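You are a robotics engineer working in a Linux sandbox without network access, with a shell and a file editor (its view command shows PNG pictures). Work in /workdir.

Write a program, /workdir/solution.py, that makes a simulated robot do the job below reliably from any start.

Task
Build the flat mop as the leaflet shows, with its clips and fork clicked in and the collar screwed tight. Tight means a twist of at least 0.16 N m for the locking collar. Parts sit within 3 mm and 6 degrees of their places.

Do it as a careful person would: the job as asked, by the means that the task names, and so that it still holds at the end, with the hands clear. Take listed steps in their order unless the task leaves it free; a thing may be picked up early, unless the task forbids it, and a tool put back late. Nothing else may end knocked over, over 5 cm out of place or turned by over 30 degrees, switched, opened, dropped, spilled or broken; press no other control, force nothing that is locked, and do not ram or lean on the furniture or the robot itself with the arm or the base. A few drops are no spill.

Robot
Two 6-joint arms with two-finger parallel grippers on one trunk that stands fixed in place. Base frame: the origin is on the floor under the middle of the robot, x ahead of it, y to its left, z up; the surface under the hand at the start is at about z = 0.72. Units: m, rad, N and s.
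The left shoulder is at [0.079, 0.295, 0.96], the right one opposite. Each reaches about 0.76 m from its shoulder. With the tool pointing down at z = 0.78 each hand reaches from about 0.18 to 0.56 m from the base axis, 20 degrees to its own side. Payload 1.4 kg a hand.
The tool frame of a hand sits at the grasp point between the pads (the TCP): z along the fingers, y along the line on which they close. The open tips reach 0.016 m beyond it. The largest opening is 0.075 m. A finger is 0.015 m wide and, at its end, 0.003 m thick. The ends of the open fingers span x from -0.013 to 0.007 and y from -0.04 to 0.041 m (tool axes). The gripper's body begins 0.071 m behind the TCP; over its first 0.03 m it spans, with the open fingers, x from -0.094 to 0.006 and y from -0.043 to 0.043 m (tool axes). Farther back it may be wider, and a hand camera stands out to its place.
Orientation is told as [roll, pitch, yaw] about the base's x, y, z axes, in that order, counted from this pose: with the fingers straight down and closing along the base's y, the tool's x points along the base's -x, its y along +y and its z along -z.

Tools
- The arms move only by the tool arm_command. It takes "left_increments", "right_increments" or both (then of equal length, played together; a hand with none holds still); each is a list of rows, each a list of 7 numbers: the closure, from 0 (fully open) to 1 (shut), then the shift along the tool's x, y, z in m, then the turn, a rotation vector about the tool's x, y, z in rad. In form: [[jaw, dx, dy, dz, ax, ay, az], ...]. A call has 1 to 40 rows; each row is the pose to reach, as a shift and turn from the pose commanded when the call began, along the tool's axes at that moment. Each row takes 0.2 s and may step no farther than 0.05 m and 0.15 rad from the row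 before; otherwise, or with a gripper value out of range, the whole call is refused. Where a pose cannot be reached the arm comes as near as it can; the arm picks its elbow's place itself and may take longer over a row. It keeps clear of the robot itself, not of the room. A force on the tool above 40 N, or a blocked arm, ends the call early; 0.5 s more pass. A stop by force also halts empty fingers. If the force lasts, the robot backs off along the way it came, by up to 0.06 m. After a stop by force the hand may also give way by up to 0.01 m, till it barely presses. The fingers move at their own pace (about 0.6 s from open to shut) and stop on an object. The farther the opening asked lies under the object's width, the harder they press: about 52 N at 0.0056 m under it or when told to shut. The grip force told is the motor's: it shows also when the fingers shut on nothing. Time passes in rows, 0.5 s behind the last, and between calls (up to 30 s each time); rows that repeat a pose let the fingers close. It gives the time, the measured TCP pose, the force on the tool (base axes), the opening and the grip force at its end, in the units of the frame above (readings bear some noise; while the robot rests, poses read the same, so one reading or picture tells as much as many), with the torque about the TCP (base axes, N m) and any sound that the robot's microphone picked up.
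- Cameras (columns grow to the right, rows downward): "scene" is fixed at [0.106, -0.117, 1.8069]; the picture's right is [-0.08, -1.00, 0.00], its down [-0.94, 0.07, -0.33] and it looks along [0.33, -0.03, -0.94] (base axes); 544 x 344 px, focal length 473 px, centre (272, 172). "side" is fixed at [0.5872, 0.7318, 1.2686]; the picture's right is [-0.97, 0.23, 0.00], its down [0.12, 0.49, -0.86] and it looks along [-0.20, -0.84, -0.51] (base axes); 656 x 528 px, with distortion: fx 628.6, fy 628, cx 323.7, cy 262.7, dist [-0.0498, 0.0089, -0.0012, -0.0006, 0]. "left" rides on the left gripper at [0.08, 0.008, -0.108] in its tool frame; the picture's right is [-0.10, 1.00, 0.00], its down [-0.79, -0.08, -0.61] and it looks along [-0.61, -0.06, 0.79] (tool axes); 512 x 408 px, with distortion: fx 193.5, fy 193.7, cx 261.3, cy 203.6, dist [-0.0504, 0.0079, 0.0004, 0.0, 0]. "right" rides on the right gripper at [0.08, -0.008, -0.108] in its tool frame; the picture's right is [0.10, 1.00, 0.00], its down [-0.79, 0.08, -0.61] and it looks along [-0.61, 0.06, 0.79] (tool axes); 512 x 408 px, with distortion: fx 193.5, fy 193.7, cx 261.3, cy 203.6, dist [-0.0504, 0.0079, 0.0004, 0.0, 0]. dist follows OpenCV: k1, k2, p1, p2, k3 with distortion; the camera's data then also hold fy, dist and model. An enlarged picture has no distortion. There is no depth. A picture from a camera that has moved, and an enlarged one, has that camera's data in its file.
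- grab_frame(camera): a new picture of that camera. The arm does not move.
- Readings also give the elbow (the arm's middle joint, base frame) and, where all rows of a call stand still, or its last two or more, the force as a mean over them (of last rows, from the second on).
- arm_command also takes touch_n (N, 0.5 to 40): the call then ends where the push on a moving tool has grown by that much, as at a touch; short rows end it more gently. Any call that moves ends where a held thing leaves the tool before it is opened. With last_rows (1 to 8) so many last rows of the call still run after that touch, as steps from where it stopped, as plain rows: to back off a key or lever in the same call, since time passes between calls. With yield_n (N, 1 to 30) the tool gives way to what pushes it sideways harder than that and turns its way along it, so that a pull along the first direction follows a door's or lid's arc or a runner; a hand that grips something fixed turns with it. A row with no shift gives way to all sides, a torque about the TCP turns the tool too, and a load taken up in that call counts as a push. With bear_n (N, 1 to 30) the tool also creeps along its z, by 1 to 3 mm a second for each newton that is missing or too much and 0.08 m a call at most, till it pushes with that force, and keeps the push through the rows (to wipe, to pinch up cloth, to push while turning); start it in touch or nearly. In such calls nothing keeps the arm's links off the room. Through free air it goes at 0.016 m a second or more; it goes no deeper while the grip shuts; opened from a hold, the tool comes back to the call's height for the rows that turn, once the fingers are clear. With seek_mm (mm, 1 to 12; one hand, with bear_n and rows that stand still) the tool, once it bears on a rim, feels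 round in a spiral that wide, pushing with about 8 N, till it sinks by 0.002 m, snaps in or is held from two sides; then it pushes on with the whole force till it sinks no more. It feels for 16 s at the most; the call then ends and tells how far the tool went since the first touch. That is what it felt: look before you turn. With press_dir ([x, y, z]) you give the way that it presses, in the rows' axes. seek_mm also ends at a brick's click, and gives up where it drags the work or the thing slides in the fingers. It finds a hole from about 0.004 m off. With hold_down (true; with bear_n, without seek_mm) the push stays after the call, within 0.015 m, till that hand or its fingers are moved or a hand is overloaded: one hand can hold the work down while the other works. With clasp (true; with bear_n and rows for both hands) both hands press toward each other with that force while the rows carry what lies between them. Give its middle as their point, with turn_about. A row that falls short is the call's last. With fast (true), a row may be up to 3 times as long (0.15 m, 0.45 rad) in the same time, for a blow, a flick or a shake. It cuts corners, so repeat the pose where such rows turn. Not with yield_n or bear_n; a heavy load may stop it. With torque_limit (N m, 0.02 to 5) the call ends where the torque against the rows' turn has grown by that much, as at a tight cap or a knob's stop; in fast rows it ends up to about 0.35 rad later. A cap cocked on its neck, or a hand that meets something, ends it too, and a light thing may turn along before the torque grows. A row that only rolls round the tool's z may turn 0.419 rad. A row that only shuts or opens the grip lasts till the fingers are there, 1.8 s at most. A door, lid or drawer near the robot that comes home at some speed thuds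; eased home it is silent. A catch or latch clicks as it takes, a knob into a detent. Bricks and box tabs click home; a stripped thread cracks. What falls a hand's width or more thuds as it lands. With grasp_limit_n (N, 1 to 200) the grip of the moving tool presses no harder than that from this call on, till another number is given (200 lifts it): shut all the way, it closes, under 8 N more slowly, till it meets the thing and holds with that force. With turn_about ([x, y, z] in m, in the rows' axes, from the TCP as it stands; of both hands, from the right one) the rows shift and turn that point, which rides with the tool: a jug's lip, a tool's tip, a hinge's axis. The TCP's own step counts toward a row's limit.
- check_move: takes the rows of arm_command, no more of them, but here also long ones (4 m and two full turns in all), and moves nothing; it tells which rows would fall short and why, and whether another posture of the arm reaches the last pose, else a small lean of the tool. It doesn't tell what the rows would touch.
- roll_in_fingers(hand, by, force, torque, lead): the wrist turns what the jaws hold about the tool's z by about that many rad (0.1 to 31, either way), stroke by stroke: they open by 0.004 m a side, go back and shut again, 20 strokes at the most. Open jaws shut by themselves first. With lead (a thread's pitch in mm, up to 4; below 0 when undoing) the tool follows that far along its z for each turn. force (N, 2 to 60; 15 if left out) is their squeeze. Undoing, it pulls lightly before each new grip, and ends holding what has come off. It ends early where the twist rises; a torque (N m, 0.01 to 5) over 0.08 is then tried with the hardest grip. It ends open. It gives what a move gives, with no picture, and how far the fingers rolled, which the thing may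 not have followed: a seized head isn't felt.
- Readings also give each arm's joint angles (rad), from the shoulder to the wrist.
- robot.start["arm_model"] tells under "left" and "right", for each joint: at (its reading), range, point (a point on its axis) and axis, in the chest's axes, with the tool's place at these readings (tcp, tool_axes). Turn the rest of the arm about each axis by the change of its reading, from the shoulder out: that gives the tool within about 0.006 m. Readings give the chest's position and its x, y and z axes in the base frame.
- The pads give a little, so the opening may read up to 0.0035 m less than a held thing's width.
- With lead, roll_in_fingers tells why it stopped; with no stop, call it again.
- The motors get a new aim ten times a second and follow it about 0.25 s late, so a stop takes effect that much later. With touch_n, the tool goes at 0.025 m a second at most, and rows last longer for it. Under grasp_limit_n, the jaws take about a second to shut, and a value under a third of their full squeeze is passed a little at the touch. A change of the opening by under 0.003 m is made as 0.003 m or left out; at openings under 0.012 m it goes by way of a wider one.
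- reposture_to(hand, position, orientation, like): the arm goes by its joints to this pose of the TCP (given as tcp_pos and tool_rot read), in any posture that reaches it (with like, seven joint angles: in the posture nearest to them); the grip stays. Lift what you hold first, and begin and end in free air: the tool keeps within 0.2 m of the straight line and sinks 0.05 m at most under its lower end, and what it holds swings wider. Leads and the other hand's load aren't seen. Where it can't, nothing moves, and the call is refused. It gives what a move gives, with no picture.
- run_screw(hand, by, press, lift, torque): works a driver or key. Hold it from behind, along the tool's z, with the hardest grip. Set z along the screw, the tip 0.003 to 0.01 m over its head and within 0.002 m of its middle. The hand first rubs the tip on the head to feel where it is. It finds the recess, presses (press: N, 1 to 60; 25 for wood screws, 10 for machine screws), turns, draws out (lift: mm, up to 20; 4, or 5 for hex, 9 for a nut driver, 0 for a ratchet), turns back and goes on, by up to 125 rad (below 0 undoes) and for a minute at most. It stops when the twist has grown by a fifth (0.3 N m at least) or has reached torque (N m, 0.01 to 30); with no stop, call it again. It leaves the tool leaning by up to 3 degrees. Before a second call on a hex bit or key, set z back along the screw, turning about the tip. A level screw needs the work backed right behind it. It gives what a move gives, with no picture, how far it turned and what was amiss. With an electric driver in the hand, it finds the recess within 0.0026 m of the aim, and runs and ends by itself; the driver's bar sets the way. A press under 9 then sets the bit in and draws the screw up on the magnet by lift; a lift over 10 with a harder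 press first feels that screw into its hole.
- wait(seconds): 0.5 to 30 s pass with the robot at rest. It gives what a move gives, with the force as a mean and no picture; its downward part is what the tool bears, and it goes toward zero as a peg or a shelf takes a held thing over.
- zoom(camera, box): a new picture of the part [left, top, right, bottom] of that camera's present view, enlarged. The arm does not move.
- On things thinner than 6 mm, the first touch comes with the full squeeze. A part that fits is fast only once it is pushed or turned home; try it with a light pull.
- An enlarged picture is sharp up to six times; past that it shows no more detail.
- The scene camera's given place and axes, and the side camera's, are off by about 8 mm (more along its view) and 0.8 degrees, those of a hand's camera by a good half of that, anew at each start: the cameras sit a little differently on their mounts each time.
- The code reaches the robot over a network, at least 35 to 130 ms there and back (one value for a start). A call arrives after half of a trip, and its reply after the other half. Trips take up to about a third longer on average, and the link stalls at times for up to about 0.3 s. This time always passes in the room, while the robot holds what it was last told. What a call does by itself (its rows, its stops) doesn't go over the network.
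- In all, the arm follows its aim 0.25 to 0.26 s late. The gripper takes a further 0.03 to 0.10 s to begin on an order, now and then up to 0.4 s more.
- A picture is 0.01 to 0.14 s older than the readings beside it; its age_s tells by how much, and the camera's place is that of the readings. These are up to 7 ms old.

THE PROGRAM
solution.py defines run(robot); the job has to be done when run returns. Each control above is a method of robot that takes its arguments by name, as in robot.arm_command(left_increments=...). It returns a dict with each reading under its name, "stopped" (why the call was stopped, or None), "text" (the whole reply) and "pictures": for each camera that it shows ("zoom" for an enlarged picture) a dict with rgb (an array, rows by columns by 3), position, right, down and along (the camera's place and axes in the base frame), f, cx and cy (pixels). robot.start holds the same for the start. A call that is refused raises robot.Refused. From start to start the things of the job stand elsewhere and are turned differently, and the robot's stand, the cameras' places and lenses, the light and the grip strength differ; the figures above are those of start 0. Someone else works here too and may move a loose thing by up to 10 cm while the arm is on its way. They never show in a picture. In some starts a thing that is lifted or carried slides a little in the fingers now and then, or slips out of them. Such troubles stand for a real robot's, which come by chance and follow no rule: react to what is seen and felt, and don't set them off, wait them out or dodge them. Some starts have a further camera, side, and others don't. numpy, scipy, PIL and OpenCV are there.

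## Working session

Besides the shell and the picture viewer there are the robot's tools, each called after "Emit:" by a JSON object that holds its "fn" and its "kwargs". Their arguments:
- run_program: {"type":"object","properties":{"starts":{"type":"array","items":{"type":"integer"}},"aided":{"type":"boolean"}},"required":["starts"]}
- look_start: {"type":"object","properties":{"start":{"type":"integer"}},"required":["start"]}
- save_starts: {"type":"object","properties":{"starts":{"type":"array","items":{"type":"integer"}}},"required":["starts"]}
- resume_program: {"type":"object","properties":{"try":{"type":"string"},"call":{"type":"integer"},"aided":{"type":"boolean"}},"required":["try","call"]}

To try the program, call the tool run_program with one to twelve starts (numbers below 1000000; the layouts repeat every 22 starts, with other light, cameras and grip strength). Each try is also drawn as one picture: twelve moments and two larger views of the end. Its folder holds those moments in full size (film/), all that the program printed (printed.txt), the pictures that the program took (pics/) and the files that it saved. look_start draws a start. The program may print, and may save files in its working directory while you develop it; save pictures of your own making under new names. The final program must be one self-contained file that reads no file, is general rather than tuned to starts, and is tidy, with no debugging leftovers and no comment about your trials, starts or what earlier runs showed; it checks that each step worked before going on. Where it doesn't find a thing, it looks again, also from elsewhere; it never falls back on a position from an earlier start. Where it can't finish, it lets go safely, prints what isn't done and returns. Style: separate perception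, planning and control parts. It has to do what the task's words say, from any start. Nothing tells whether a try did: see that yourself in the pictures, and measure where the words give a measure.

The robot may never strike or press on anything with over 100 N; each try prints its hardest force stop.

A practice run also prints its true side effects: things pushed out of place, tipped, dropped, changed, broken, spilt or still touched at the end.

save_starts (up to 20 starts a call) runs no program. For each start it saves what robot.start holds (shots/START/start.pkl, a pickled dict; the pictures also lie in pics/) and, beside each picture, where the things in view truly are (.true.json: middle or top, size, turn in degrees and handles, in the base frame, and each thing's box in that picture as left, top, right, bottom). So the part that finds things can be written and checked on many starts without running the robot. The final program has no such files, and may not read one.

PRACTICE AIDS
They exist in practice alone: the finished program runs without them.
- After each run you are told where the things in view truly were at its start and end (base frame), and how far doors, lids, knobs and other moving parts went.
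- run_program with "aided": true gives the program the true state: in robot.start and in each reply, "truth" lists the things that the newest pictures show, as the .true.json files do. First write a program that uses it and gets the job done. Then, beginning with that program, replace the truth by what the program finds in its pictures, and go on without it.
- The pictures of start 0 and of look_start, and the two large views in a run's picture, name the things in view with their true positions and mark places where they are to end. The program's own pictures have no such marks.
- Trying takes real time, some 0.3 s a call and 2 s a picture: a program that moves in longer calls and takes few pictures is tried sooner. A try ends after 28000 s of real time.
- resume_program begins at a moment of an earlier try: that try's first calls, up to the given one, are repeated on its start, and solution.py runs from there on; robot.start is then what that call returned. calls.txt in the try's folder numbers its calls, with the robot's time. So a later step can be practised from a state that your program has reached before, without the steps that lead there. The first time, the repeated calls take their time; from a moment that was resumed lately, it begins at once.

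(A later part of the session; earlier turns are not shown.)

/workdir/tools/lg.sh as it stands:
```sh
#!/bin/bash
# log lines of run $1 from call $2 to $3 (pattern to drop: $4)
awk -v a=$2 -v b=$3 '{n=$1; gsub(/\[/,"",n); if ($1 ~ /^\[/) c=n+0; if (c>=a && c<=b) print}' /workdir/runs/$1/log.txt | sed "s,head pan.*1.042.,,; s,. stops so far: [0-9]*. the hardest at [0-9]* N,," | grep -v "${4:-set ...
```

```bash
cd /workdir; cat src/j_fitter.py src/k_screw.py src/l_main.py
```

```text
# =============================================================================
# Control: fitting the parts
# =============================================================================

SNAPPING = CLIP, FORK
HOPS = [mm((0, 0), (1.4, 0), (-1.4, 0)), mm((0, 0), (2.8, 0), (-2.8, 0), (0, 1.3), (0, -1.3)),
        mm((1.4, 1.3), (-1.4, -1.3), (1.4, -1.3), (-1.4, 1.3))]
PIN_HOPS = [[hop] for hop in mm((0, 0), (1.1, 0), (-1.1, 0), (0, 1), (0, -1), (0, 0), (2.2, 0), (-2.2, 0))]


@dataclass
class Fitting:
    """A part that has been let go in its seat: whether it clicked, and whether it has been found to be home."""
    step: Step
    visit: Visit
    clicked: bool
    secured: bool = False


class Fitter(Worker):
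    """Puts parts into their seats."""

    def __init__(self, robot):
        super().__init__(robot)
        self.last = None

    def lacking(self, step, seat):
        """How far the held part still has to go to a seat's pose, by the arm's readings."""
        return (seat - self.arms[self.load.hand].tool @ self.load.pose)[:3, 3] @ seat[:3, :3] @ step.way

    def advance(self, step, seat, depth, pace=0.003):
        """Moves the held part along its way till it should have entered that deep; gives how deep it has."""
        arm, way = self.arms[self.load.hand], seat[:3, :3] @ step.way
        arm.slide(shift((self.lacking(step, seat) - step.depth + depth) * way) @ arm.tool, pace)
        return step.depth - self.lacking(step, seat)

    def line_up(self, step, visit, tolerance=0.55 * MM):
        """Brings the held part by sight to just before its seat; gives the seat's pose and the approach."""
        arm, before, seat = self.arms[visit.hand], shift(-(step.depth + HOVER) * step.way), visit.pose
        tip = step.way * (step.kind.hull.corners @ step.way).max()
        way = seat[:3, :3] @ step.way
        target = shift(-6 * MM * way) @ seat @ before @ inv(self.load.pose)
        self.go(arm.hand, shift(-0.008 * way) @ target)
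        approach, planned = Approach(arm, target, way), self.load.gripped
        for attempt in range(5):
            approach.settle(target, 0.45 * MM if attempt else np.inf, apply(self.load.pose, tip))
            close_up = self.check_load(also=[apply(seat @ before, tip) + 0.012 * way])
            plate = sight_plate(self.cameras, self.world, arm.hand, 0 if attempt else 0.01, [close_up], self.load)
            part = arm.tool @ self.load.pose
            seat = step.kind.twin_near(plate @ visit.station.seat, part)
            target = seat @ before @ inv(self.load.pose)
            miss = apply(inv(seat @ before) @ part, tip) - tip
            aside, lean = np.linalg.norm(np.cross(miss, step.way)), np.linalg.norm(gap(part, seat)[3:])
            note("line", attempt, miss * 1000, gap(part, seat)[3:] / DEG)
            home = step.kind.twin_near(self.world.plate @ visit.station.seat, part) @ inv(self.load.pose)
            if self.load.gripped is not planned and not self.space(arm.hand).admits(home, self.load.width):
                raise Trouble(f"the {step.kind.name} has slid too far in the fingers")
            if aside < tolerance * (1 + attempt / 4) and lean < 1.5 * DEG and abs(miss @ step.way) < 2 * MM:
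                break
        return seat, approach

    def line_up_collar(self, step, visit):
        """Brings the collar over the tube, whose top it would hide from there and is so seen from beside it."""
        arm, before = self.arms[visit.hand], shift((step.depth + HOVER) * Z)
        top = apply(self.world.plate @ TUBE_SEAT, TUBE_LENGTH * Z)
        look = beside(self.space(arm.hand), visit.pose @ before @ inv(self.load.pose), self.load, top)
        self.go(arm.hand, shift(0.01 * Z) @ look)
        approach = Approach(arm, look, -Z)
        approach.settle(look)
        view = self.check_load(also=[top - 0.04 * Z, *around(top, 0.015)])
        plate = self.world.plate
        with suppress(Trouble):
            plate = sight_plate(self.cameras, self.world, arm.hand, 0.01, (), self.load)
        view.camera = self.cameras.pose(arm.hand)
        tube = sight_tube(view, plate @ TUBE_SEAT, Thing(COLLAR, arm.tool @ self.load.pose).solids)
        seat = COLLAR.twin_near(tube @ inv(TUBE_SEAT) @ COLLAR_SEAT, visit.pose)
        target = seat @ before @ inv(self.load.pose)
        arm.slide(shift(0.008 * Z) @ target)
        approach.settle(target, 0.5 * MM)
        return seat, approach

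    def probe(self, step, seat):
        """Tries the held part in the opening that it stands before; gives the seat's pose if it goes in."""
        arm, way = self.arms[self.load.hand], seat[:3, :3] @ step.way
        for depth in mm(15, 30, 41, 53) if step.kind is COLLAR else mm(12):
            entered = self.advance(step, seat, depth)
            note("IN", step.kind.name, "entered", entered * 1000, "of", depth * 1000, arm.push)
            if entered < depth - 5 * MM:
                arm.exert(4 * way, apply(arm.tool, PADS))
                entered = step.depth - self.lacking(step, seat)
                note("  nudged", entered * 1000, arm.push)
            if entered < depth - 6.5 * MM:
                return None
        return seat

    def probe_pin(self, step, seat):
        """Tries the pin in one hole after the other. The light plate gives way if it sticks, so each is checked by sight."""
        on_plate = min(step.seats, key=lambda T: np.linalg.norm(gap(self.world.plate @ T, seat)))
        for depth in mm(7, 17, 29, 41):
            self.advance(step, seat, depth)
            self.world.calibration.loosen_plate(3 * MM)
            with suppress(Trouble):
                seat = sight_plate(self.cameras, self.world, self.load.hand, 0.012, (), self.load) @ on_plate
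            note("IN pin entered", (step.depth - self.lacking(step, seat)) * 1000, "of", depth * 1000, self.arms[self.load.hand].push @ seat[:3, :3])
            if step.depth - self.lacking(step, seat) < depth - 3.8 * MM:
                return None
        return seat

    def enter(self, step, visit):
        """Feels for the opening: a part that lands on the rim is lifted and tried a little aside. Gives the seat."""
        arm = self.arms[visit.hand]
        for hops in PIN_HOPS if step.kind is PIN else HOPS:
            seat, approach = (self.line_up_collar if step.kind is COLLAR else self.line_up)(step, visit)
            start = arm.tool
            sideways = np.c_[unit(np.cross(start[:3, 1], approach.way)), start[:3, 1]]
            for hop in hops:
                if hop.any():
                    note("hop", hop * 1000)
                    approach.settle(shift(sideways @ hop) @ start, 0.5 * MM)
                with arm.way_back():
                    entered = (self.probe_pin if step.kind is PIN else self.probe)(step, seat)
                if entered is not None:
                    return entered
                arm.relax()
                arm.slide(shift(-0.004 * approach.way) @ start, 0.004)
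            self.world.calibration.loosen_plate(2 * MM)
        raise Trouble(f"the {step.kind.name} does not go in")

    def lower_socket(self, step, seat):
        """Lowers the socket to the fork's floor, past the low walls on which it may land."""
        arm = self.arms[self.load.hand]
        start, lacks = arm.tool, []
        for aside in mm(0, 2.5, -2.5, 4.5, -4.5, 0):
            if lacks:
                arm.slide(shift(aside * seat[:3, 1]) @ start, 0.003)
            self.advance(step, seat, step.depth + 2 * MM)
            arm.exert(-5 * Z, apply(arm.tool, PADS))
            lacks.append(self.lacking(step, seat))
            note("LACK", aside * 1000, lacks[-1] * 1000, arm.push)
            arm.relax()
            if lacks[-1] < max(2.3 * MM, lacks[0] - 3.5 * MM):
                break

    def bear(self, arm, point, forces):
        """Presses down harder and harder till there is a click."""
        for force in forces:
            if arm.clicked() or not arm.exert(-force * Z, apply(arm.tool, point)):
                break
            note("PRESS", force, apply(arm.tool, point) * 1000, arm.push, arm.heard)
        arm.relax()

    def press(self, step, seat, short=0.0):
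        """Pushes a part that lies that far short of its seat home with the fingertips; gives the hand and if it clicked."""
        visit = plan_press(self.world, step, seat)
        arm, on_plate = self.arms[visit.hand], inv(self.world.plate) @ visit.tool
        way = visit.pose[:3, :3] @ step.way
        self.park(other_hand(arm.hand))
        arm.open_to(visit.grasp.width)
        self.go(arm.hand, shift(0.025 * Z - (short + 0.015) * way) @ visit.tool)
        approach = Approach(arm, visit.tool, way)
        approach.settle(shift(0.012 * Z - (short + 0.013) * way) @ visit.tool)
        tool = sight_plate(self.cameras, self.world, arm.hand, 0.01) @ on_plate
        approach.settle(shift(-(short + 0.012) * way) @ tool, 1 * MM)
        arm.heard = []
        with arm.way_back():
            arm.slide(shift(4 * MM * way) @ tool, 0.003)
            note("pushed", gap(tool, arm.tool)[:3] * 1000, arm.push)
            if step.kind is not PIN:
                self.bear(arm, FINGER_REACH * Z, (8, 16, 22, 28, 34))
        arm.slide(shift(-0.025 * way) @ arm.tool, 0.008)
        return arm.hand, arm.clicked()

    def push_in(self, step, seat):
        """Takes the held part from the opening to the end of its way."""
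        arm, way = self.arms[self.load.hand], seat[:3, :3] @ step.way
        if step.kind is SOCKET:
            return self.lower_socket(step, seat)
        if self.lacking(step, seat) > 2 * MM:
            self.advance(step, seat, *((step.depth - 0.02, 0.005) if step.kind is COLLAR else (step.depth + 2 * MM,)))
        note("LACK", self.lacking(step, seat) * 1000, arm.push)
        if step.kind in SNAPPING:
            return self.bear(arm, PADS, (9, 14, 18))
        arm.exert((2 if step.kind is PIN else 5) * way, apply(arm.tool, PADS))
        note("LACK", self.lacking(step, seat) * 1000, arm.push, arm.heard)
        arm.relax()

    def insert(self, step, visit):
        """Takes the held part to its seat, pushes it in and lets it go."""
        arm = self.arms[visit.hand]
        arm.heard = []
        seat = self.enter(step, visit)
        try:
            self.push_in(step, seat)
        except Trouble as trouble:
            print(f"While the {step.kind.name} went in, {trouble}.")
            arm.relax()
        self.world.built.append((step.kind, visit.station.seat))
        self.last = Fitting(step, visit, step.kind in SNAPPING and arm.clicked())
        self.let_go()

    def inspect(self, step, seat, hand=None, looks=3):
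        """A fitted part's pose in its seat's frame, as a hand sees it from where it is or from elsewhere; or None."""
        world = self.world
        for _ in range(looks):
            hand = hand or self.look_at(apply(world.plate @ seat, step.kind.middle), (0.16, 0.2, 0.25, 0.3, 0.36, 0.45))
            world.calibration.loosen_plate(3 * MM)
            plate = sight_plate(self.cameras, world, hand, 0.02)
            corners = apply(plate @ seat, step.kind.hull.corners)
            view = self.cameras.look(hand, np.vstack([around(corner, 0.012) for corner in corners]))
            others = [Thing(kind, plate @ at) for kind, at in [(PLATE, np.eye(4))] + world.built if at is not seat]
            blockers = [solid for thing in others + world.loose + [world.stand] for solid in thing.solids]
            fit = sight_seated(view, step, plate @ seat, blockers)
            _seated(view, step, plate @ seat, fit, blockers)
            if fit.score > 0.35:
                return inv(plate @ seat) @ fit.pose
            hand = None
        return None

    def square_pin(self, visit):
        """Pinches the pin's head once more, which turns it flat."""
        arm, tool = self.arms[visit.hand], visit.station.seat @ visit.grasp.tool
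        self.park(other_hand(arm.hand))
        arm.open_to(visit.grasp.width + FINGER_GAP)
        hover = self.world.plate @ tool @ shift(-0.03 * Z)
        self.go(arm.hand, hover)
        approach = Approach(arm, hover, hover[:3, 2])
        approach.settle(hover)
        tool = sight_plate(self.cameras, self.world, arm.hand, 0.01) @ tool
        approach.settle(tool @ shift(-0.012 * Z), 0.6 * MM)
        with arm.way_back(visit.grasp.width + FINGER_GAP):
            arm.slide(tool, 0.004)
            arm.open_to(0)
            arm.open_to(visit.grasp.width + FINGER_GAP * 0.8)
        arm.slide(arm.tool @ shift(-STAND_OFF * Z), 0.008)

    def finish(self, fitting, off):
        """Gives a part that lies so in its seat what it still needs; gives the hand that did it, or None."""
        step, visit = fitting.step, fitting.visit
        short = -off[:3, 3] @ step.way
        if step.kind in SNAPPING and not fitting.clicked:
            hand, fitting.clicked = self.press(step, visit.station.seat, max(short, 0))
            return hand
        if step.kind is PIN and (short > 1.8 * MM or abs(wrap(rotvec(off[:3, :3])[0], np.pi / 2)) > 4 * DEG):
            if short > 1.8 * MM:
                self.press(step, visit.station.seat, short)
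            self.square_pin(visit)
            return visit.hand
        return None

    def secure(self, hand=None):
        """Sees to it that the part fitted last is home. One that can't be got there counts as loose again."""
        world, fitting = self.world, self.last
        step, seat = fitting.step, fitting.visit.station.seat
        for attempt in range(4):
            off = self.inspect(step, seat, hand, 1 if fitting.clicked else 3)
            helper = off is not None and attempt < 3 and self.finish(fitting, off)
            if not helper:
                break
            hand = helper
        no_socket = step.kind is PIN and self.inspect(STEP_OF[SOCKET], SOCKET_SEAT, hand) is None
        fitting.secured = not no_socket and (fitting.clicked or off is not None and -off[:3, 3] @ step.way < step.slack)
        if fitting.secured:
            return
        del world.built[-1 - no_socket:]
        self.last, T = None, world.plate @ seat
        if off is None:
            raise Trouble(f"the {step.kind.name} is not in its seat")
        part = Thing(step.kind, T @ off, out=-(step.depth + off[:3, 3] @ step.way + 0.01) * T[:3, :3] @ step.way)
        world.loose.append(part)
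        if no_socket:
            self.pick(plan_pick(world, None, part), part)
            raise Trouble("the socket has fallen out of the fork")
# =============================================================================
# Control: screwing the collar tight
# =============================================================================

SCREW_PRESS, TWIST_RISING, TWIST_AIM, MOST_TURNS = 5.0, 0.09, 0.225, 6


class Screwing:
    """Strokes of one hand round the tube. The first is made in the air, to learn what the aims must lead by.

    The torque read during the free strokes is the joints' friction; what comes on top of it is the collar's twist.
    """

    def __init__(self, worker):
        self.worker, self.world = worker, worker.world
        self.collar = COLLAR_SEAT @ shift(5 * MM * Z)
        hand, self.orbit = plan_orbit(self.world, self.world.plate @ self.collar)
        self.arm, self.leads, self.friction = worker.arms[hand], [], []
        self.approach = None

    def sight(self):
        """The tool's poses along the stroke, after a look at the plate."""
        self.world.calibration.loosen_plate(2 * MM)
        return sight_plate(self.worker.cameras, self.world, self.arm.hand, 0.01) @ self.collar @ self.orbit

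    def rehearse(self):
        arm, tools = self.arm, self.world.plate @ self.collar @ self.orbit
        self.worker.park(other_hand(arm.hand))
        arm.open_to(COLLAR_WIDTH + FINGER_GAP + 8 * MM)
        self.worker.go(arm.hand, tools[0] @ shift(-0.04 * Z))
        tools = self.sight()
        arm.slide(tools[0], 0.006)
        self.approach = Approach(arm, tools[0], tools[1, :3, 3] - tools[0, :3, 3])
        self.approach.settle(tools[0], 1 * MM)
        self.leads = [self.approach.leads[-1]]
        for tool in tools[1:]:
            aim = arm.posture(tool) + np.mean(self.leads[-2:], axis=0)
            arm.play([forward(arm.hand, aim)] * 3)
            self.leads.append(aim - arm.posture())
        sight_plate(self.worker.cameras, self.world, arm.hand, 0.01)
        self.turn_back(tools)

    def turn_back(self, tools):
        self.arm.follow([self.arm.posture(tool) for tool in (*tools[::-4], tools[0])])

    def stroke(self):
        """Grips the collar, turns it as far as the hand can and lets it go; gives the last twist felt."""
        arm, tools = self.arm, self.sight()
        self.approach.settle(tools[0], 0.8 * MM)
        centre, marks = apply(tools[0], PADS), np.arange(len(tools))
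        aims = np.array([q + lead + give(arm.hand, q, centre, -SCREW_PRESS * Z)
                         for q, lead in zip(map(arm.posture, tools), self.leads)])
        friction = np.convolve(np.pad(np.mean(self.friction, axis=0), 2, "edge"), np.ones(5) / 5, "valid") if self.friction else None
        arm.heard, torques, twists, at = [], [], [0.0], 0.0
        try:
            arm.open_to(0)
            if abs(arm.width + 1.5 * MM - COLLAR_WIDTH) > 3 * MM:
                raise Trouble("the fingers missed the collar")
            arm.follow([aims[0]], 0.3)
            while at < marks[-1] - 0.01 and np.mean(twists[-3:]) < TWIST_AIM and not arm.heard:
                at = min(at + (1 / 3 if max(twists[-2:]) > TWIST_RISING or at < 0.9 else 1), marks[-1])
                arm.play([forward(arm.hand, [np.interp(at, marks, column) for column in aims.T])] * 4)
                lever = np.cross(arm.tool[:3, 3] - centre, arm.read("wrist_force"))
                torques.append((at, arm.read("torque")[2] + lever[2]))
                twists.append(0.0 if friction is None else torques[-1][1] - np.interp(at, marks, friction))
                _turned(self, at, torques[-1][1], twists[-1], centre)
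            if arm.heard and not arm.clicked():
                arm.relax()
                self.worker.bear(arm, PADS, (8, 14, 18))
        finally:
            arm.relax()
            arm.open_to(COLLAR_WIDTH + FINGER_GAP)
        if max(np.convolve(twists, np.ones(3) / 3)) < TWIST_RISING:
            self.friction.append(np.interp(marks, *np.transpose(torques)))
        self.turn_back(tools[:int(at) + 1])
        return max(np.mean(twists[-3:]), TWIST_AIM * bool(arm.heard))

    def run(self):
        """Turns the collar till it is tight."""
        self.rehearse()
        try:
            for _ in range(int(MOST_TURNS * 60 / (len(self.orbit) - 1)) + 1):
                if self.stroke() >= TWIST_AIM:
                    return
            raise Trouble("the collar does not get tight")
        finally:
            self.arm.slide(self.arm.tool @ shift(-0.045 * Z), 0.006)
def note(*a): pass
# =============================================================================
# Control: the whole job
# =============================================================================

MOST_TROUBLES = 10


class Builder(Fitter):
    """Works through the leaflet's steps, and takes up again what went wrong."""

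    def __init__(self, robot):
        super().__init__(robot)
        self.awake = self.tight = self.done = False

    def missing(self):
        """The kinds of the parts that should lie loose."""
        kinds = [step.kind for step in STEPS[len(self.world.built):]]
        if self.load:
            kinds.remove(self.load.kind)
        return kinds

    @staticmethod
    def purpose(step, kind, T):
        """The step, if a part that lies so is to be taken for it. A socket that has fallen is first stood up."""
        return step if kind is step.kind and (kind is not SOCKET or T[2, 2] > 0.9) else None

    def choose(self, step):
        """The visit that takes the next part for a step, or else one that is in its way; and that part."""
        world = self.world
        things = sorted((thing for thing in world.loose if thing.kind is step.kind), key=lambda thing: -thing.score)
        if not things:
            raise Trouble(f"no {step.kind.name} is in sight")
        for closely, thing in itertools.product((False, True), things):
            if closely:
                self.examine(thing)
            with suppress(Trouble):
                return plan_pick(world, self.purpose(step, thing.kind, thing.pose), thing), thing
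        other = plan_clearing(world, self.purpose(step, things[0].kind, things[0].pose), things[0])
        return plan_pick(world, None, other), other

    def bring(self, step):
        """Brings a part to its seat, with as many new grips as that needs."""
        for _ in range(12):
            if self.load is None and not self.pick(*self.choose(step)):
                continue
            visit = plan_place(self.world, self.purpose(step, self.load.kind, self.load.lay), self.load)
            if visit.station.seat is not None:
                checkpoint(self, "holding")
                self.insert(step, visit)
                return self.secure(visit.hand)
            self.put_down(visit)
        raise Trouble(f"the {step.kind.name} does not get to its seat")

    def proceed(self):
        """Does the next thing that is due."""
        if not self.awake:
            self.wake()
            self.awake = True
            self.survey(self.missing())
        elif self.last and not self.last.secured:
            self.secure()
        elif len(self.world.built) < len(STEPS):
            checkpoint(self, f"step {len(self.world.built)}")
            self.bring(STEPS[len(self.world.built)])
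        elif not self.tight:
            checkpoint(self, "screw")
            Screwing(self).run()
            self.tight = True
        else:
            self.review()
            self.park(*HANDS)
            self.done = True

    def review(self):
        """Makes sure that the collar is down and that the pin has stayed in."""
        off = self.inspect(STEP_OF[COLLAR], COLLAR_SEAT)
        if off is None or off[2, 3] > 3.5 * MM:
            self.tight = False
            raise Trouble("the collar is not down")

    def recover(self):
        """Looks at everything anew; a part that gives trouble twice is put down, to be taken afresh."""
        if not self.holds():
            self.load = None
        if not self.awake:
            return
        self.survey(self.missing(), None)
        if self.last and self.last.step.kind is SOCKET:
            self.last.secured = False
        if self.load:
            self.load.troubles += 1
            if self.load.troubles > 1 and self.load.kind is not TUBE:
                self.put_down(plan_place(self.world, None, self.load))

    def build(self):
        troubles, troubled = [], False
        while not self.done:
            try:
                if troubled:
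                    self.recover()
                troubled = False
                self.proceed()
            except Trouble as trouble:
                print(f"Trouble: {trouble}.")
                note("TROUBLE", trouble)
                checkpoint(self, "trouble")
                troubled = True
                troubles.append(len(self.world.built))
                if troubles.count(troubles[-1]) >= MOST_TROUBLES:
                    return self.give_up()

    def give_up(self):
        """Puts down what a hand holds, parks the arms and tells what is not done."""
        if self.holds():
            with suppress(Trouble):
                self.put_down(plan_place(self.world, None, self.load))
        for hand in HANDS:
            with suppress(Trouble):
                self.park(hand)
        left = [f"fit the {step.kind.name}" for step in STEPS[len(self.world.built):]]
        print("Not done:", ", ".join(left + ["tighten the collar"]))


def run(robot):
    Builder(robot).build()
```

```bash
cd /workdir; tools/lg.sh 031_start12 160 330 | head -90
```

```text
[160] IN clip entered 0.893 of 12.000 [2.3 -2.1 -5.6]
[161] nudged 1.383 [-1. 1. -4.7]
[163] hop [2.8 0.]
[168] IN clip entered 1.550 of 12.000 [2. -3.2 -6.2]
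[169] nudged 2.043 [0.5 -2.1 -5.]
[171] hop [-2.8 0.]
[173] IN clip entered 0.958 of 12.000 [1.4 -2.6 -4.9]
[174] nudged 1.449 [0.8 -0.9 -4.3]
[176] hop [0. 1.3]
[181] IN clip entered 1.590 of 12.000 [2.9 -2.3 -5.9]
[182] nudged 1.961 [-0.6 1.5 -1.6]
[184] hop [0. -1.3]
[186] IN clip entered 1.334 of 12.000 [2.4 -2.6 -4.3]
[187] nudged 1.614 [0.8 0.7 -5.3]
[192] slid? 0.826 0.789 [1.25 0.1 -2.06] -0.508
[192] load 0.87 0.91 n56 [0.58 0.02 -0.98 0.01 -0.08 0.] err [-0.2 -3.4 0.2] true [0.37, -0.038, 0.757] yaw -114.0 tilt 5
[193] plate 0.96 0.96 n178 err [-0.9 -0.2 -0.1] true [0.375, 0.05, 0.729] yaw 76.0 tilt 0 yaw 75.4
[193] line 0 [-6.77 0.94 4.78] [-0.71 -0.35 0.]
[197] slid? 0.756 0.776 [1.47 0.14 -2.41] -0.679
[197] load 0.80 0.91 n56 [0.61 0.06 -0.99 0.01 -0.08 0.] err [-0.1 -2.5 -0.6] true [0.373, -0.045, 0.753] yaw -114.0 tilt 6
[198] plate 0.94 0.94 n139 err [-1.5 -2.3 0.2] true [0.375, 0.05, 0.729] yaw 76.0 tilt 0 yaw 75.7
[198] line 1 [-1.68 1.81 0.25] [0.5 -0.2 0.]
[201] slid? 0.740 0.759 [1.43 0.08 -2.31] -0.568
[201] load 0.78 0.91 n56 [0.67 -0.03 -1.09 0. -0.09 0.] err [0.2 -1.6 -0.4] true [0.372, -0.048, 0.752] yaw -114.0 tilt 6
[202] plate 0.94 0.94 n136 err [-0.4 1.9 0.] true [0.375, 0.05, 0.729] yaw 76.0 tilt 0 yaw 75.5
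[202] line 2 [2.89 -2.69 -0.75] [-0.04 0.1 -0.]
[204] slid? 0.792 0.772 [2.97 0.2 -5.97] -4.718
[204] load 0.84 0.91 n56 [0.59 -0.04 -0.94 -0.01 -0.06 0.02] err [-0. 0.2 1.4] true [0.373, -0.046, 0.751] yaw -114.0 tilt 6
[205] plate 0.90 0.94 n139 err [0.6 5.3 0.] true [0.375, 0.05, 0.729] yaw 76.0 tilt 0 yaw 75.4
[205] line 3 [2.66 -2.57 -0.15] [-0.2 0.14 -0.]
[208] slid? 0.793 0.769 [1.46 0.05 -2.37] -0.602
[208] load 0.84 0.91 n56 [0.66 0.05 -1.07 0.02 -0.09 -0.01] err [1. 1. 0.6] true [0.373, -0.043, 0.752] yaw -114.0 tilt 6
[209] plate 0.89 0.94 n147 err [-1.7 -3.2 0.2] true [0.375, 0.05, 0.729] yaw 76.0 tilt 0 yaw 75.8
[209] line 4 [-6.78 5.91 0.35] [0.3 -0.19 0.]
[209] hop [1.4 1.3]
[211] IN clip entered 0.470 of 12.000 [1.2 -2.6 -4.4]
[212] nudged 0.760 [-0.3 -1.3 -4.]
[214] hop [-1.4 -1.3]
[220] IN clip entered 0.449 of 12.000 [2. -2. -3.8]
[221] nudged 1.126 [0.3 0.9 -2.8]
[223] hop [1.4 -1.3]
[228] IN clip entered 0.705 of 12.000 [2.6 -2.3 -4.]
[229] nudged 1.087 [-0.2 0.2 -2.7]
[231] hop [-1.4 1.3]
[233] IN clip entered 0.520 of 12.000 [1.6 -2.9 -3.9]
[234] nudged 0.909 [0.2 -0.8 -5.2]
[236] TROUBLE the clip does not go in
[239] plate 0.87 0.94 n286 
[241] plate 0.93 0.97 n338 err [0.2 0. -1.1] true [0.375, 0.05, 0.729] yaw 76.0 tilt 0 yaw 75.8
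[249] search stand [0.77]
[249] search tube [0.19 0.17 0.17 0.11 0.11 0.05]
[249] search clip [0.72 0.58]
[249] search collar [0.54 0.4 0.3]
[249] search pin [0.92]
[249] search fork [0.72]
[249] search socket [0.68]
[249] found tube 0.650 [0.6 -0.2 0.83] err [0.7 -3. 0.5] true [0.602, -0.198, 0.834] yaw -77.0 tilt 0
[249] found clip 0.720 [0.54 0.02 0.73] err [4.6 0.2 1.5] true [0.539, 0.019, 0.73] yaw 41.0 tilt 0
[249] found clip 0.579 [0.47 0.31 0.73] err [0.8 5.1 1.5] true [0.47, 0.306, 0.73] yaw 158.0 tilt 0
[249] found collar 0.544 [0.37 -0.15 0.73] err [-0.1 -0.5 0.8] true [0.37, -0.148, 0.733] yaw 111.0 tilt 0
[249] found pin 0.920 [0.54 -0.32 0.73] err [0.1 -1.2 0.2] true [0.543, -0.319, 0.728] yaw -37.0 tilt 0
[249] found fork 0.719 [0.31 0.29 0.74] err [0.7 3.4 0.9] true [0.313, 0.282, 0.736] yaw -175.0 tilt 90
[249] found socket 0.679 [0.58 -0.12 0.76] err [1.1 -2. 0.1] true [0.576, -0.121, 0.759] yaw -88.0 tilt 0
[249] found stand 0.773 [0.6 -0.2 0.75] err [0.3 -1.9 0.5] true [0.602, -0.198, 0.745] yaw -77.0 tilt 0
[249] found leaflet 0.795 [0.78 -0.26 0.86] 
[249] wall -0.582
[249] TROUBLE no way to the seat was found
[251] plate 0.86 0.94 n286 
[253] plate 0.93 0.98 n379 err [0.9 0.7 0.3] true [0.375, 0.05, 0.729] yaw 76.0 tilt 0 yaw 75.8
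[261] search stand [0.76]
[261] search tube [0.17 0.17 0.17 0.11 0.09 0.05]
[261] search clip [0.67 0.63]
[261] search collar [0.54 0.4 0.3]
[261] search pin [0.92]
[261] search fork [0.67]
[261] search socket [0.69]
[261] found tube 0.650 [0.6 -0.2 0.83] err [1.2 -2. 0.5] true [0.602, -0.198, 0.834] yaw -77.0 tilt 0
[261] found clip 0.668 [0.54 0.02 0.73] err [4.9 2.1 1.6] true [0.539, 0.019, 0.73] yaw 41.0 tilt 0
[261] found clip 0.630 [0.48 0.31 0.73] err [5.7 3.6 1.5] true [0.47, 0.306, 0.73] yaw 158.0 tilt 0
[261] found collar 0.542 [0.37 -0.15 0.73] err [0.4 0. 0.7] true [0.37, -0.148, 0.733] yaw 111.0 tilt 0
[261] found pin 0.920 [0.54 -0.32 0.73] err [0.6 -0.5 0.] true [0.543, -0.319, 0.728] yaw -37.0 tilt 0
[261] found fork 0.669 [0.31 0.29 0.74] err [1.3 3.8 0.8] true [0.313, 0.282, 0.736] yaw -175.0 tilt 90
[261] found socket 0.690 [0.58 -0.12 0.76] err [1.5 -1.3 0.1] true [0.576, -0.121, 0.759] yaw -88.0 tilt 0
[261] found stand 0.761 [0.6 -0.2 0.75] err [0.7 -1.2 0.5] true [0.602, -0.198, 0.745] yaw -77.0 tilt 0
[261] found leaflet 0.795 [0.78 -0.26 0.86] 
[261] wall -0.582
[261] TROUBLE no way to the seat was found
[263] plate 0.87 0.94 n286 
[265] plate 0.93 0.95 n338 err [0.7 0.5 -0.2] true [0.375, 0.05, 0.729] yaw 76.0 tilt 0 yaw 75.9
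[273] search stand [0.77]
```

```bash
cd /workdir; cat src/c_models.py
```

```text
# =============================================================================
# Models of the parts and the hands
# =============================================================================

COLOURS = TEAL, YELLOW, RED, DARK, GREY, WOOD, METAL, CLOTH = range(8)
ALONG_X = rot(Y * np.pi / 2)


@dataclass
class Shape:
    """What a camera can see of a rigid thing: convex solids with their colours, their edges and their skin.

    An edge sample has the columns: point, tangent, the normals of its two faces, rounding, colour.
    A skin sample has: point, normal, colour.
    """
    solids: list
    colours: list
    edges: np.ndarray
    skin: np.ndarray

    def moved(self, T):
        edges, skin = self.edges.copy(), self.skin.copy()
        for samples, vectors in ((edges, 4), (skin, 2)):
            for k in range(vectors):
                samples[:, 3 * k:3 * k + 3] = samples[:, 3 * k:3 * k + 3] @ T[:3, :3].T
            samples[:, :3] += T[:3, 3]
        return Shape([solid.moved(T) for solid in self.solids], self.colours, edges, skin)

    def __add__(self, other):
        return Shape(self.solids + other.solids, self.colours + other.colours,
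                     np.vstack([self.edges, other.edges]), np.vstack([self.skin, other.skin]))

    def faceless(self, margin=0.0):
        return Shape([solid.grown(margin) for solid in self.solids], self.colours, self.edges[:0], self.skin[:0])

    @property
    def corners(self):
        return np.vstack([solid.corners for solid in self.solids])


def sample_lines(a, b, spacing):
    """Points along the lines from a to b, and the line that each one belongs to."""
    counts = np.maximum(1, np.round(np.linalg.norm(b - a, axis=1) / spacing)).astype(int)
    line = np.repeat(np.arange(len(a)), counts)
    share = np.concatenate([(np.arange(n) + 0.5) / n for n in counts])
    return a[line] + (b - a)[line] * share[:, None], line


def body(colour, solids, rounding=0.8 * MM, spacing=2.5 * MM):
    edges, skin = [], []
    for solid in solids:
        a, b, left, right = solid.edges()
        points, line = sample_lines(a, b, spacing)
        left, right = left[line], right[line]
        core = points - rounding * (left + right) / (1 + np.maximum((left * right).sum(1, keepdims=True), 0))
        edges.append(np.c_[core, unit(b - a)[line], left, right, np.tile([rounding, colour], (len(line), 1))])
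        points, normals = solid.skin(1.6 * spacing)
        skin.append(np.c_[points, normals, np.full(len(points), colour)])
    return Shape(list(solids), [colour] * len(solids), np.vstack(edges), np.vstack(skin))


def rim(colour, outline, frame, spacing=2.5 * MM):
    """The edge of an opening in the face whose normal is the frame's z."""
    following = np.roll(outline, -1, axis=0)
    points, line = sample_lines(outline, following, spacing)
    edges = np.c_[points, unit(following - outline)[line], np.tile([*Z, *Z, 0, colour], (len(line), 1))]
    return Shape([], [], edges, np.zeros((0, 7))).moved(frame)


def mm(*values):
    return np.array(values, float) * MM


def mm_box(x, y, z):
    return box(*mm(x, y, z).T)


def mm_drum(*profile, frame=np.eye(4), count=32):
    return drum(mm(*profile), frame, count)


def cross_hole(colour, radius, x, z):
    """The mouth of a hole along x, in the face that looks away from the middle."""
    return rim(colour, ring(radius * MM, 0, 16), pose(rot(Y * np.sign(x) * np.pi / 2), mm(x, 0, z)))


PLATE_TOP = 18 * MM
CLIP_HOLES = mm((95, 23, 0), (95, -23, 0), (-95, 23, 0), (-95, -23, 0))
CLIP_STEM, CLIP_HEIGHT = mm(9, 19)
RECESS_DEPTH, FORK_BASE, FORK_HALF, FORK_HEIGHT, HINGE_HEIGHT = mm(9, 14.3, 21.5, 43.8, 33.9)
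SOCKET_HEIGHT, SOCKET_BORE, SOCKET_THREAD, SOCKET_HOLE = mm(78, 40, 17.5, 18.5)
PIN_LENGTH, TUBE_LENGTH, COLLAR_HEIGHT, STAND_HEIGHT, STAND_FLOOR = mm(46, 212, 27, 50, 8)
COLLAR_GRIP, COLLAR_WIDTH = mm(11, 39)


def plate_shape():
    corners = [ring(12.2 * MM, z * MM) + mm(x, y, 0) for x in (-117.5, 117.5) for y in (-35.2, 35.2) for z in (0, -11.5)]
    shape = body(TEAL, [Solid(np.vstack(corners))], 0.3 * MM, 4 * MM)
    for hole in CLIP_HOLES:
        shape += rim(TEAL, ring(7.9 * MM, 0, 16), shift(hole))
    recess = mm((22.5, 17.5, 0), (-22.5, 17.5, 0), (-22.5, -17.5, 0), (22.5, -17.5, 0))
    shape += rim(TEAL, recess, np.eye(4), 4 * MM)
    cloth = mm_box((-135, 135), (-52.5, 52.5), (-18, -12.5))
    return shape + Shape([cloth], [CLOTH], shape.edges[:0], shape.skin[:0])


def clip_shape():
    return body(YELLOW, [mm_drum((7.1, 0.4), (7.1, 9)), mm_drum((14, 9), (14, 16.8), (12, 19))], 0.2 * MM)


def fork_shape():
    solids = [mm_box((-21.5, 21.5), (-16.4, 16.4), (0, 14.3))]
    holes = []
    for side in (-1, 1):
        top = [(10.9 * np.cos(a), 32.9 + 10.9 * np.sin(a)) for a in np.linspace(0, np.pi, 11)]
        profile = top + [(-10.9, 14.3), (10.9, 14.3)]
        solids.append(Solid(mm(*[(side * x, y, z) for x in (12.5, 21.6) for y, z in profile])))
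        solids.append(mm_box((-12.6, 12.6), (side * 13.8, side * 16.6), (14.3, 19.5)))
        outer = cross_hole(DARK, 3.7, 21.6, 32.8)
        holes += [outer.moved(turn(Z * np.pi * (side < 0))), outer.moved(turn(Z * np.pi * (side < 0)) @ shift(mm(-34.1, 0, 0)))]
    return sum(holes, body(DARK, solids))


def socket_shape():
    shape = body(GREY, [mm_box((-11.8, 11.8), (-11, 11), (0, 33.4)), mm_drum((16, 33.4), (16, 60.3)),
                        mm_drum((14.15, 60.3), (14.15, 78))], 0.5 * MM)
    shape += rim(GREY, ring(11.5 * MM, 0), shift(Z * SOCKET_HEIGHT))
    return shape + cross_hole(GREY, 3.2, 11.8, 18.2) + cross_hole(GREY, 3.2, -11.8, 18.2)


def pin_shape():
    shaft = mm_drum((2.45, 0), (2.45, 43.6), (0.8, 46), frame=pose(ALONG_X), count=16)
    return body(RED, [mm_box((-23.8, 0), (-7.9, 7.9), (-7.9, 7.9))], 1.5 * MM, 2 * MM) + body(RED, [shaft], 0, 2 * MM)


def tube_shape():
    return (body(METAL, [mm_drum((11, 0), (11, 190))], 0.3 * MM, 4 * MM)
            + body(DARK, [mm_drum((8, 190), (8, 210), (6.5, 212))], 0.3 * MM))


def collar_shape():
    shape = body(RED, [mm_drum((19.6, 0), (19.6, 20.4)), mm_drum((18.1, 20.4), (18.1, 27))], 1 * MM)
    return (shape + rim(RED, ring(12.3 * MM, 0), shift(Z * COLLAR_HEIGHT))
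            + rim(RED, ring(14.7 * MM, 0), turn(X * np.pi)))


def stand_shape():
    return body(WOOD, [mm_box((-35, 35), (-35, 35), (0, 50))], 0.3 * MM, 4 * MM)


def leaflet_shape():
    """The leaning sheet with its large picture of the plate, which lies over the origin."""
    def sheet(colour, sides, ends, lift):
        return body(colour, [Solid(mm(*[(0.516 * s - 24 - lift + d, y, 0.855 * s) for s in ends for y in sides
                                        for d in (0, 0.5)]))], 0, 8 * MM)

    prop = Solid(mm(*[(x, y, z) for x, z in ((-23, 0), (137, 265), (170, 0)) for y in (-108, 312)]))
    paper, picture = sheet(CLOTH, (-108, 312), (0, 310), 0), sheet(TEAL, (-86, 86), (14, 80), 1)
    return picture + Shape([prop], [CLOTH], paper.edges, paper.skin[::12])


FINGER_TIP = mm((5.8, 16, 2.8), (-5.3, 16, 1.7), (-21.5, -3, 3.8), (5.7, -3, 6.3))
FINGER_MIDDLE = mm((5.7, -3, 6.3), (-21.5, -3, 3.8), (-43, -30, 15), (6, -30, 17))
FINGER_ROOT = mm((6, -30, 17), (-43, -30, 15), (-94, -55, 22), (-94, -66, 22), (7, -66, 22), (7, -55, 22))
FINGERS = [[Solid([(x, side * y, z) for x, z, thickness in profile for y in (0, thickness)])
            for profile in (FINGER_TIP, FINGER_MIDDLE, FINGER_ROOT)] for side in (-1, 1)]
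FINGER_REACH, WIDEST = mm(16, 75)
PADS, CAMERA = mm((0, 0, 11), (80, 0, -108))
HAND_BODY = [mm_box((-94, 6), (-43, 43), (-87, -58)), mm_box((-94, -70), (-20, 20), (-110, -87)),
             mm_drum((30, -190), (30, -87), frame=shift(mm(-44, 0, 0)), count=12),
             mm_box((-14, 78), (-12, 12), (-130, -114)),
             mm_box((-16, 16), (-23, 23), (-14, 14)).moved(pose(rot(-Y * 37 * DEG), mm(91, 0, -121)))]
FINGER_CLOUDS = [np.vstack([solid.cloud(9 * MM) for solid in finger]) for finger in FINGERS]
BODY_CLOUD = np.vstack([solid.cloud(14 * MM) for solid in HAND_BODY])


def finger_solids(width):
    return [solid.moved(shift(Y * side * width / 2)) for side, finger in zip((-1, 1), FINGERS) for solid in finger]


def hand_cloud(width):
    return np.vstack([BODY_CLOUD, FINGER_CLOUDS[0] - Y * width / 2, FINGER_CLOUDS[1] + Y * width / 2])


def fingertips_shape(width):
    shape = body(DARK, finger_solids(width)[::3], 0, 1.2 * MM)
    shape.edges = shape.edges[shape.edges[:, 2] > FINGER_TIP[:, 1].min() + 0.5 * MM]
    return shape


def resting(shape, R):
    """The pose in which the shape, turned by R, lies on the table over the origin."""
    corners = shape.corners @ R.T
    middle = (corners.min(axis=0) + corners.max(axis=0)) / 2
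    return pose(R, (-middle[0], -middle[1], TABLE_Z - corners[:, 2].min()))


@dataclass
class Grasp:
    """The tool's pose in a part's frame, the part's width between the pads, and how much less it is liked."""
    tool: np.ndarray
    width: float
    cost: float = 0.0


def pinches(point, axis, width, cost=0.0, short=0.0):
    """Grasps of a point of a part along a closing axis, from every side; the pads may stop short of it (all in mm)."""
    R = align(Y, axis) @ spins(Y, np.arange(0, 360, 3.75) * DEG)
    return [Grasp(T, width * MM, cost) for T in transforms(R, mm(*point) - R @ (PADS + short * MM * Z))]


def pin_grasps():
    """Grasps of the pin's head; those in which it hides the shaft from the hand's camera are liked less."""
    grasps = [grasp for sign in (1, -1)
              for grasp in pinches((-14, 0, 2), sign * Y, 16) + pinches((-12, 0, 0), sign * X, 24, 4, 9)]
    return [replace(grasp, cost=grasp.cost + 2 * (angle(PIN_LENGTH * X - apply(grasp.tool, CAMERA), X) < 22 * DEG))
            for grasp in grasps]


@dataclass(eq=False)
class Kind:
    """A kind of part: its shape, how it can lie on the table and how it can be held.

    Its first rest is the usual one. It looks the same after a turn by the period about its z (0: any turn).
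    """
    name: str
    shape: Shape
    colour: int
    period: float
    rests: list
    grasps: list = field(default_factory=list)
    centred: bool = True

    def __post_init__(self):
        self.rests = [resting(self.shape, rot(vector)) if self.centred else shift(TABLE_Z * Z) for vector in self.rests]
        corners = self.shape.corners
        self.middle = (corners.min(axis=0) + corners.max(axis=0)) / 2
        self.radius = np.linalg.norm(corners - self.middle, axis=1).max()
        self.hull = Solid(corners)
        self.cloud = np.vstack([solid.cloud(10 * MM) for solid in self.shape.solids])
        self.twins = transforms(spins(Z, np.arange(0, 6.28, self.period or 15 * DEG)), 0 * Z)
        self.grasps = [grasp for grasp in self.grasps if min(
            solid.distance(apply(grasp.tool, BODY_CLOUD)).min() for solid in self.shape.solids) > 8 * MM]

    def twin_near(self, T, other):
        """The pose that looks like T and is turned least from the other."""
        R = T[:3, :3].T @ other[:3, :3]
        spin = np.arctan2(R[1, 0] - R[0, 1], R[0, 0] + R[1, 1])
        return T @ turn(Z * (spin - wrap(spin, self.period) if self.period else spin))


UPRIGHT, ON_SIDE, ON_END, UPSIDE_DOWN = 0 * X, X * np.pi / 2, Y * np.pi / 2, X * np.pi
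PLATE = Kind("plate", plate_shape(), TEAL, np.pi, [UPRIGHT])
LEAFLET = Kind("leaflet", leaflet_shape(), TEAL, 2 * np.pi, [UPRIGHT], centred=False)
STAND = Kind("stand", stand_shape(), WOOD, np.pi / 2, [UPRIGHT])
CLIP = Kind("clip", clip_shape(), YELLOW, 0, [UPRIGHT, UPSIDE_DOWN, ON_SIDE, X * 52.7 * DEG],
            pinches((0, 0, 17.5), Y, 28) + pinches((0, 0, 19), Y, 28, 0.3) + pinches((0, 0, 10.5), Y, 28, 1.5))
FORK = Kind("fork", fork_shape(), DARK, np.pi, [ON_SIDE, UPRIGHT, ON_END],
            pinches((0, 0, 27), X, 43) + pinches((17, 0, 22), Z, 44, 2) + pinches((17, 0, 22), -Z, 44, 2))
SOCKET = Kind("socket", socket_shape(), GREY, np.pi, [UPRIGHT, UPSIDE_DOWN, ON_SIDE, ON_END],
              [grasp for a in range(0, 180, 30) for grasp in pinches((0, 0, 47), rot(Z * a * DEG) @ X, 32)])
PIN = Kind("pin", pin_shape(), RED, 2 * np.pi, [UPRIGHT], pin_grasps())
TUBE = Kind("tube", tube_shape(), METAL, 0, [ON_SIDE],
            pinches((0, 0, 100), Y, 22) + pinches((0, 0, 135), Y, 22, 0.3) + pinches((0, 0, 170), Y, 22, 0.6))
COLLAR = Kind("collar", collar_shape(), RED, 0, [UPRIGHT, UPSIDE_DOWN, ON_SIDE], pinches((0, 0, 11), Y, 39))


def thumbs(point, way, yaws, width=0):
    """Poses of the tool whose fingertips, that far apart, push a point of a part along a way (mm and degrees)."""
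    R = (spins(Z, np.array(yaws) * DEG)[:, None] @ TOOL_DOWN @ spins(Y, np.arange(-50, 51, 5) * DEG)).reshape(-1, 3, 3)
    tips = mm(*itertools.product((-5.5, 5.5), (-3, 3), (0,)), *itertools.product((-12, 5.5), (-4, 4), (-8,)))
    places = mm(*point) - np.outer((way @ R @ tips.T).max(axis=1), way) - R @ (FINGER_REACH * Z)
    return [Grasp(T, width * MM) for T in transforms(R, places)]


@dataclass
class Step:
    """A step of the leaflet: the part's seats in the plate's frame, the way in (in its own axes) and how deep.

    The part counts as in if it is seen no more than the slack short of its seat. One that may need a last push
    also has the ways to give it one.
    """
    kind: Kind
    seats: list
    way: np.ndarray
    depth: float
    slack: float
    presses: list = ()


FORK_SEAT = shift(-RECESS_DEPTH * Z)
SOCKET_SEAT = FORK_SEAT @ shift(FORK_BASE * Z)
TUBE_SEAT = SOCKET_SEAT @ shift((SOCKET_HEIGHT - SOCKET_BORE) * Z)
COLLAR_SEAT = SOCKET_SEAT @ shift((SOCKET_HEIGHT - SOCKET_THREAD) * Z)
PIN_SEATS = [turn(Z * a) @ FORK_SEAT @ shift((-FORK_HALF, 0, HINGE_HEIGHT)) for a in (0, np.pi)]
CLIP_SEATS = [shift(hole - CLIP_STEM * Z) for hole in CLIP_HOLES]
STEPS = [*[Step(CLIP, CLIP_SEATS, -Z, CLIP_STEM, 2 * MM, thumbs((0, 0, 19), -Z, [0]))] * 4,
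         Step(FORK, [FORK_SEAT], -Z, RECESS_DEPTH, 1.5 * MM, thumbs((0, 0, 43.8), -Z, [90], 31)),
         Step(SOCKET, [SOCKET_SEAT], -Z, FORK_HEIGHT - FORK_BASE, 3.3 * MM),
         Step(PIN, PIN_SEATS, X, PIN_LENGTH, 2.8 * MM, thumbs((-23.8, 0, -3), X, range(0, 360, 15))),
         Step(TUBE, [TUBE_SEAT], -Z, SOCKET_BORE, 8 * MM),
         Step(COLLAR, [COLLAR_SEAT], -Z, TUBE_SEAT[2, 3] + TUBE_LENGTH - COLLAR_SEAT[2, 3], 25 * MM)]
STEP_OF = {step.kind: step for step in STEPS}
```

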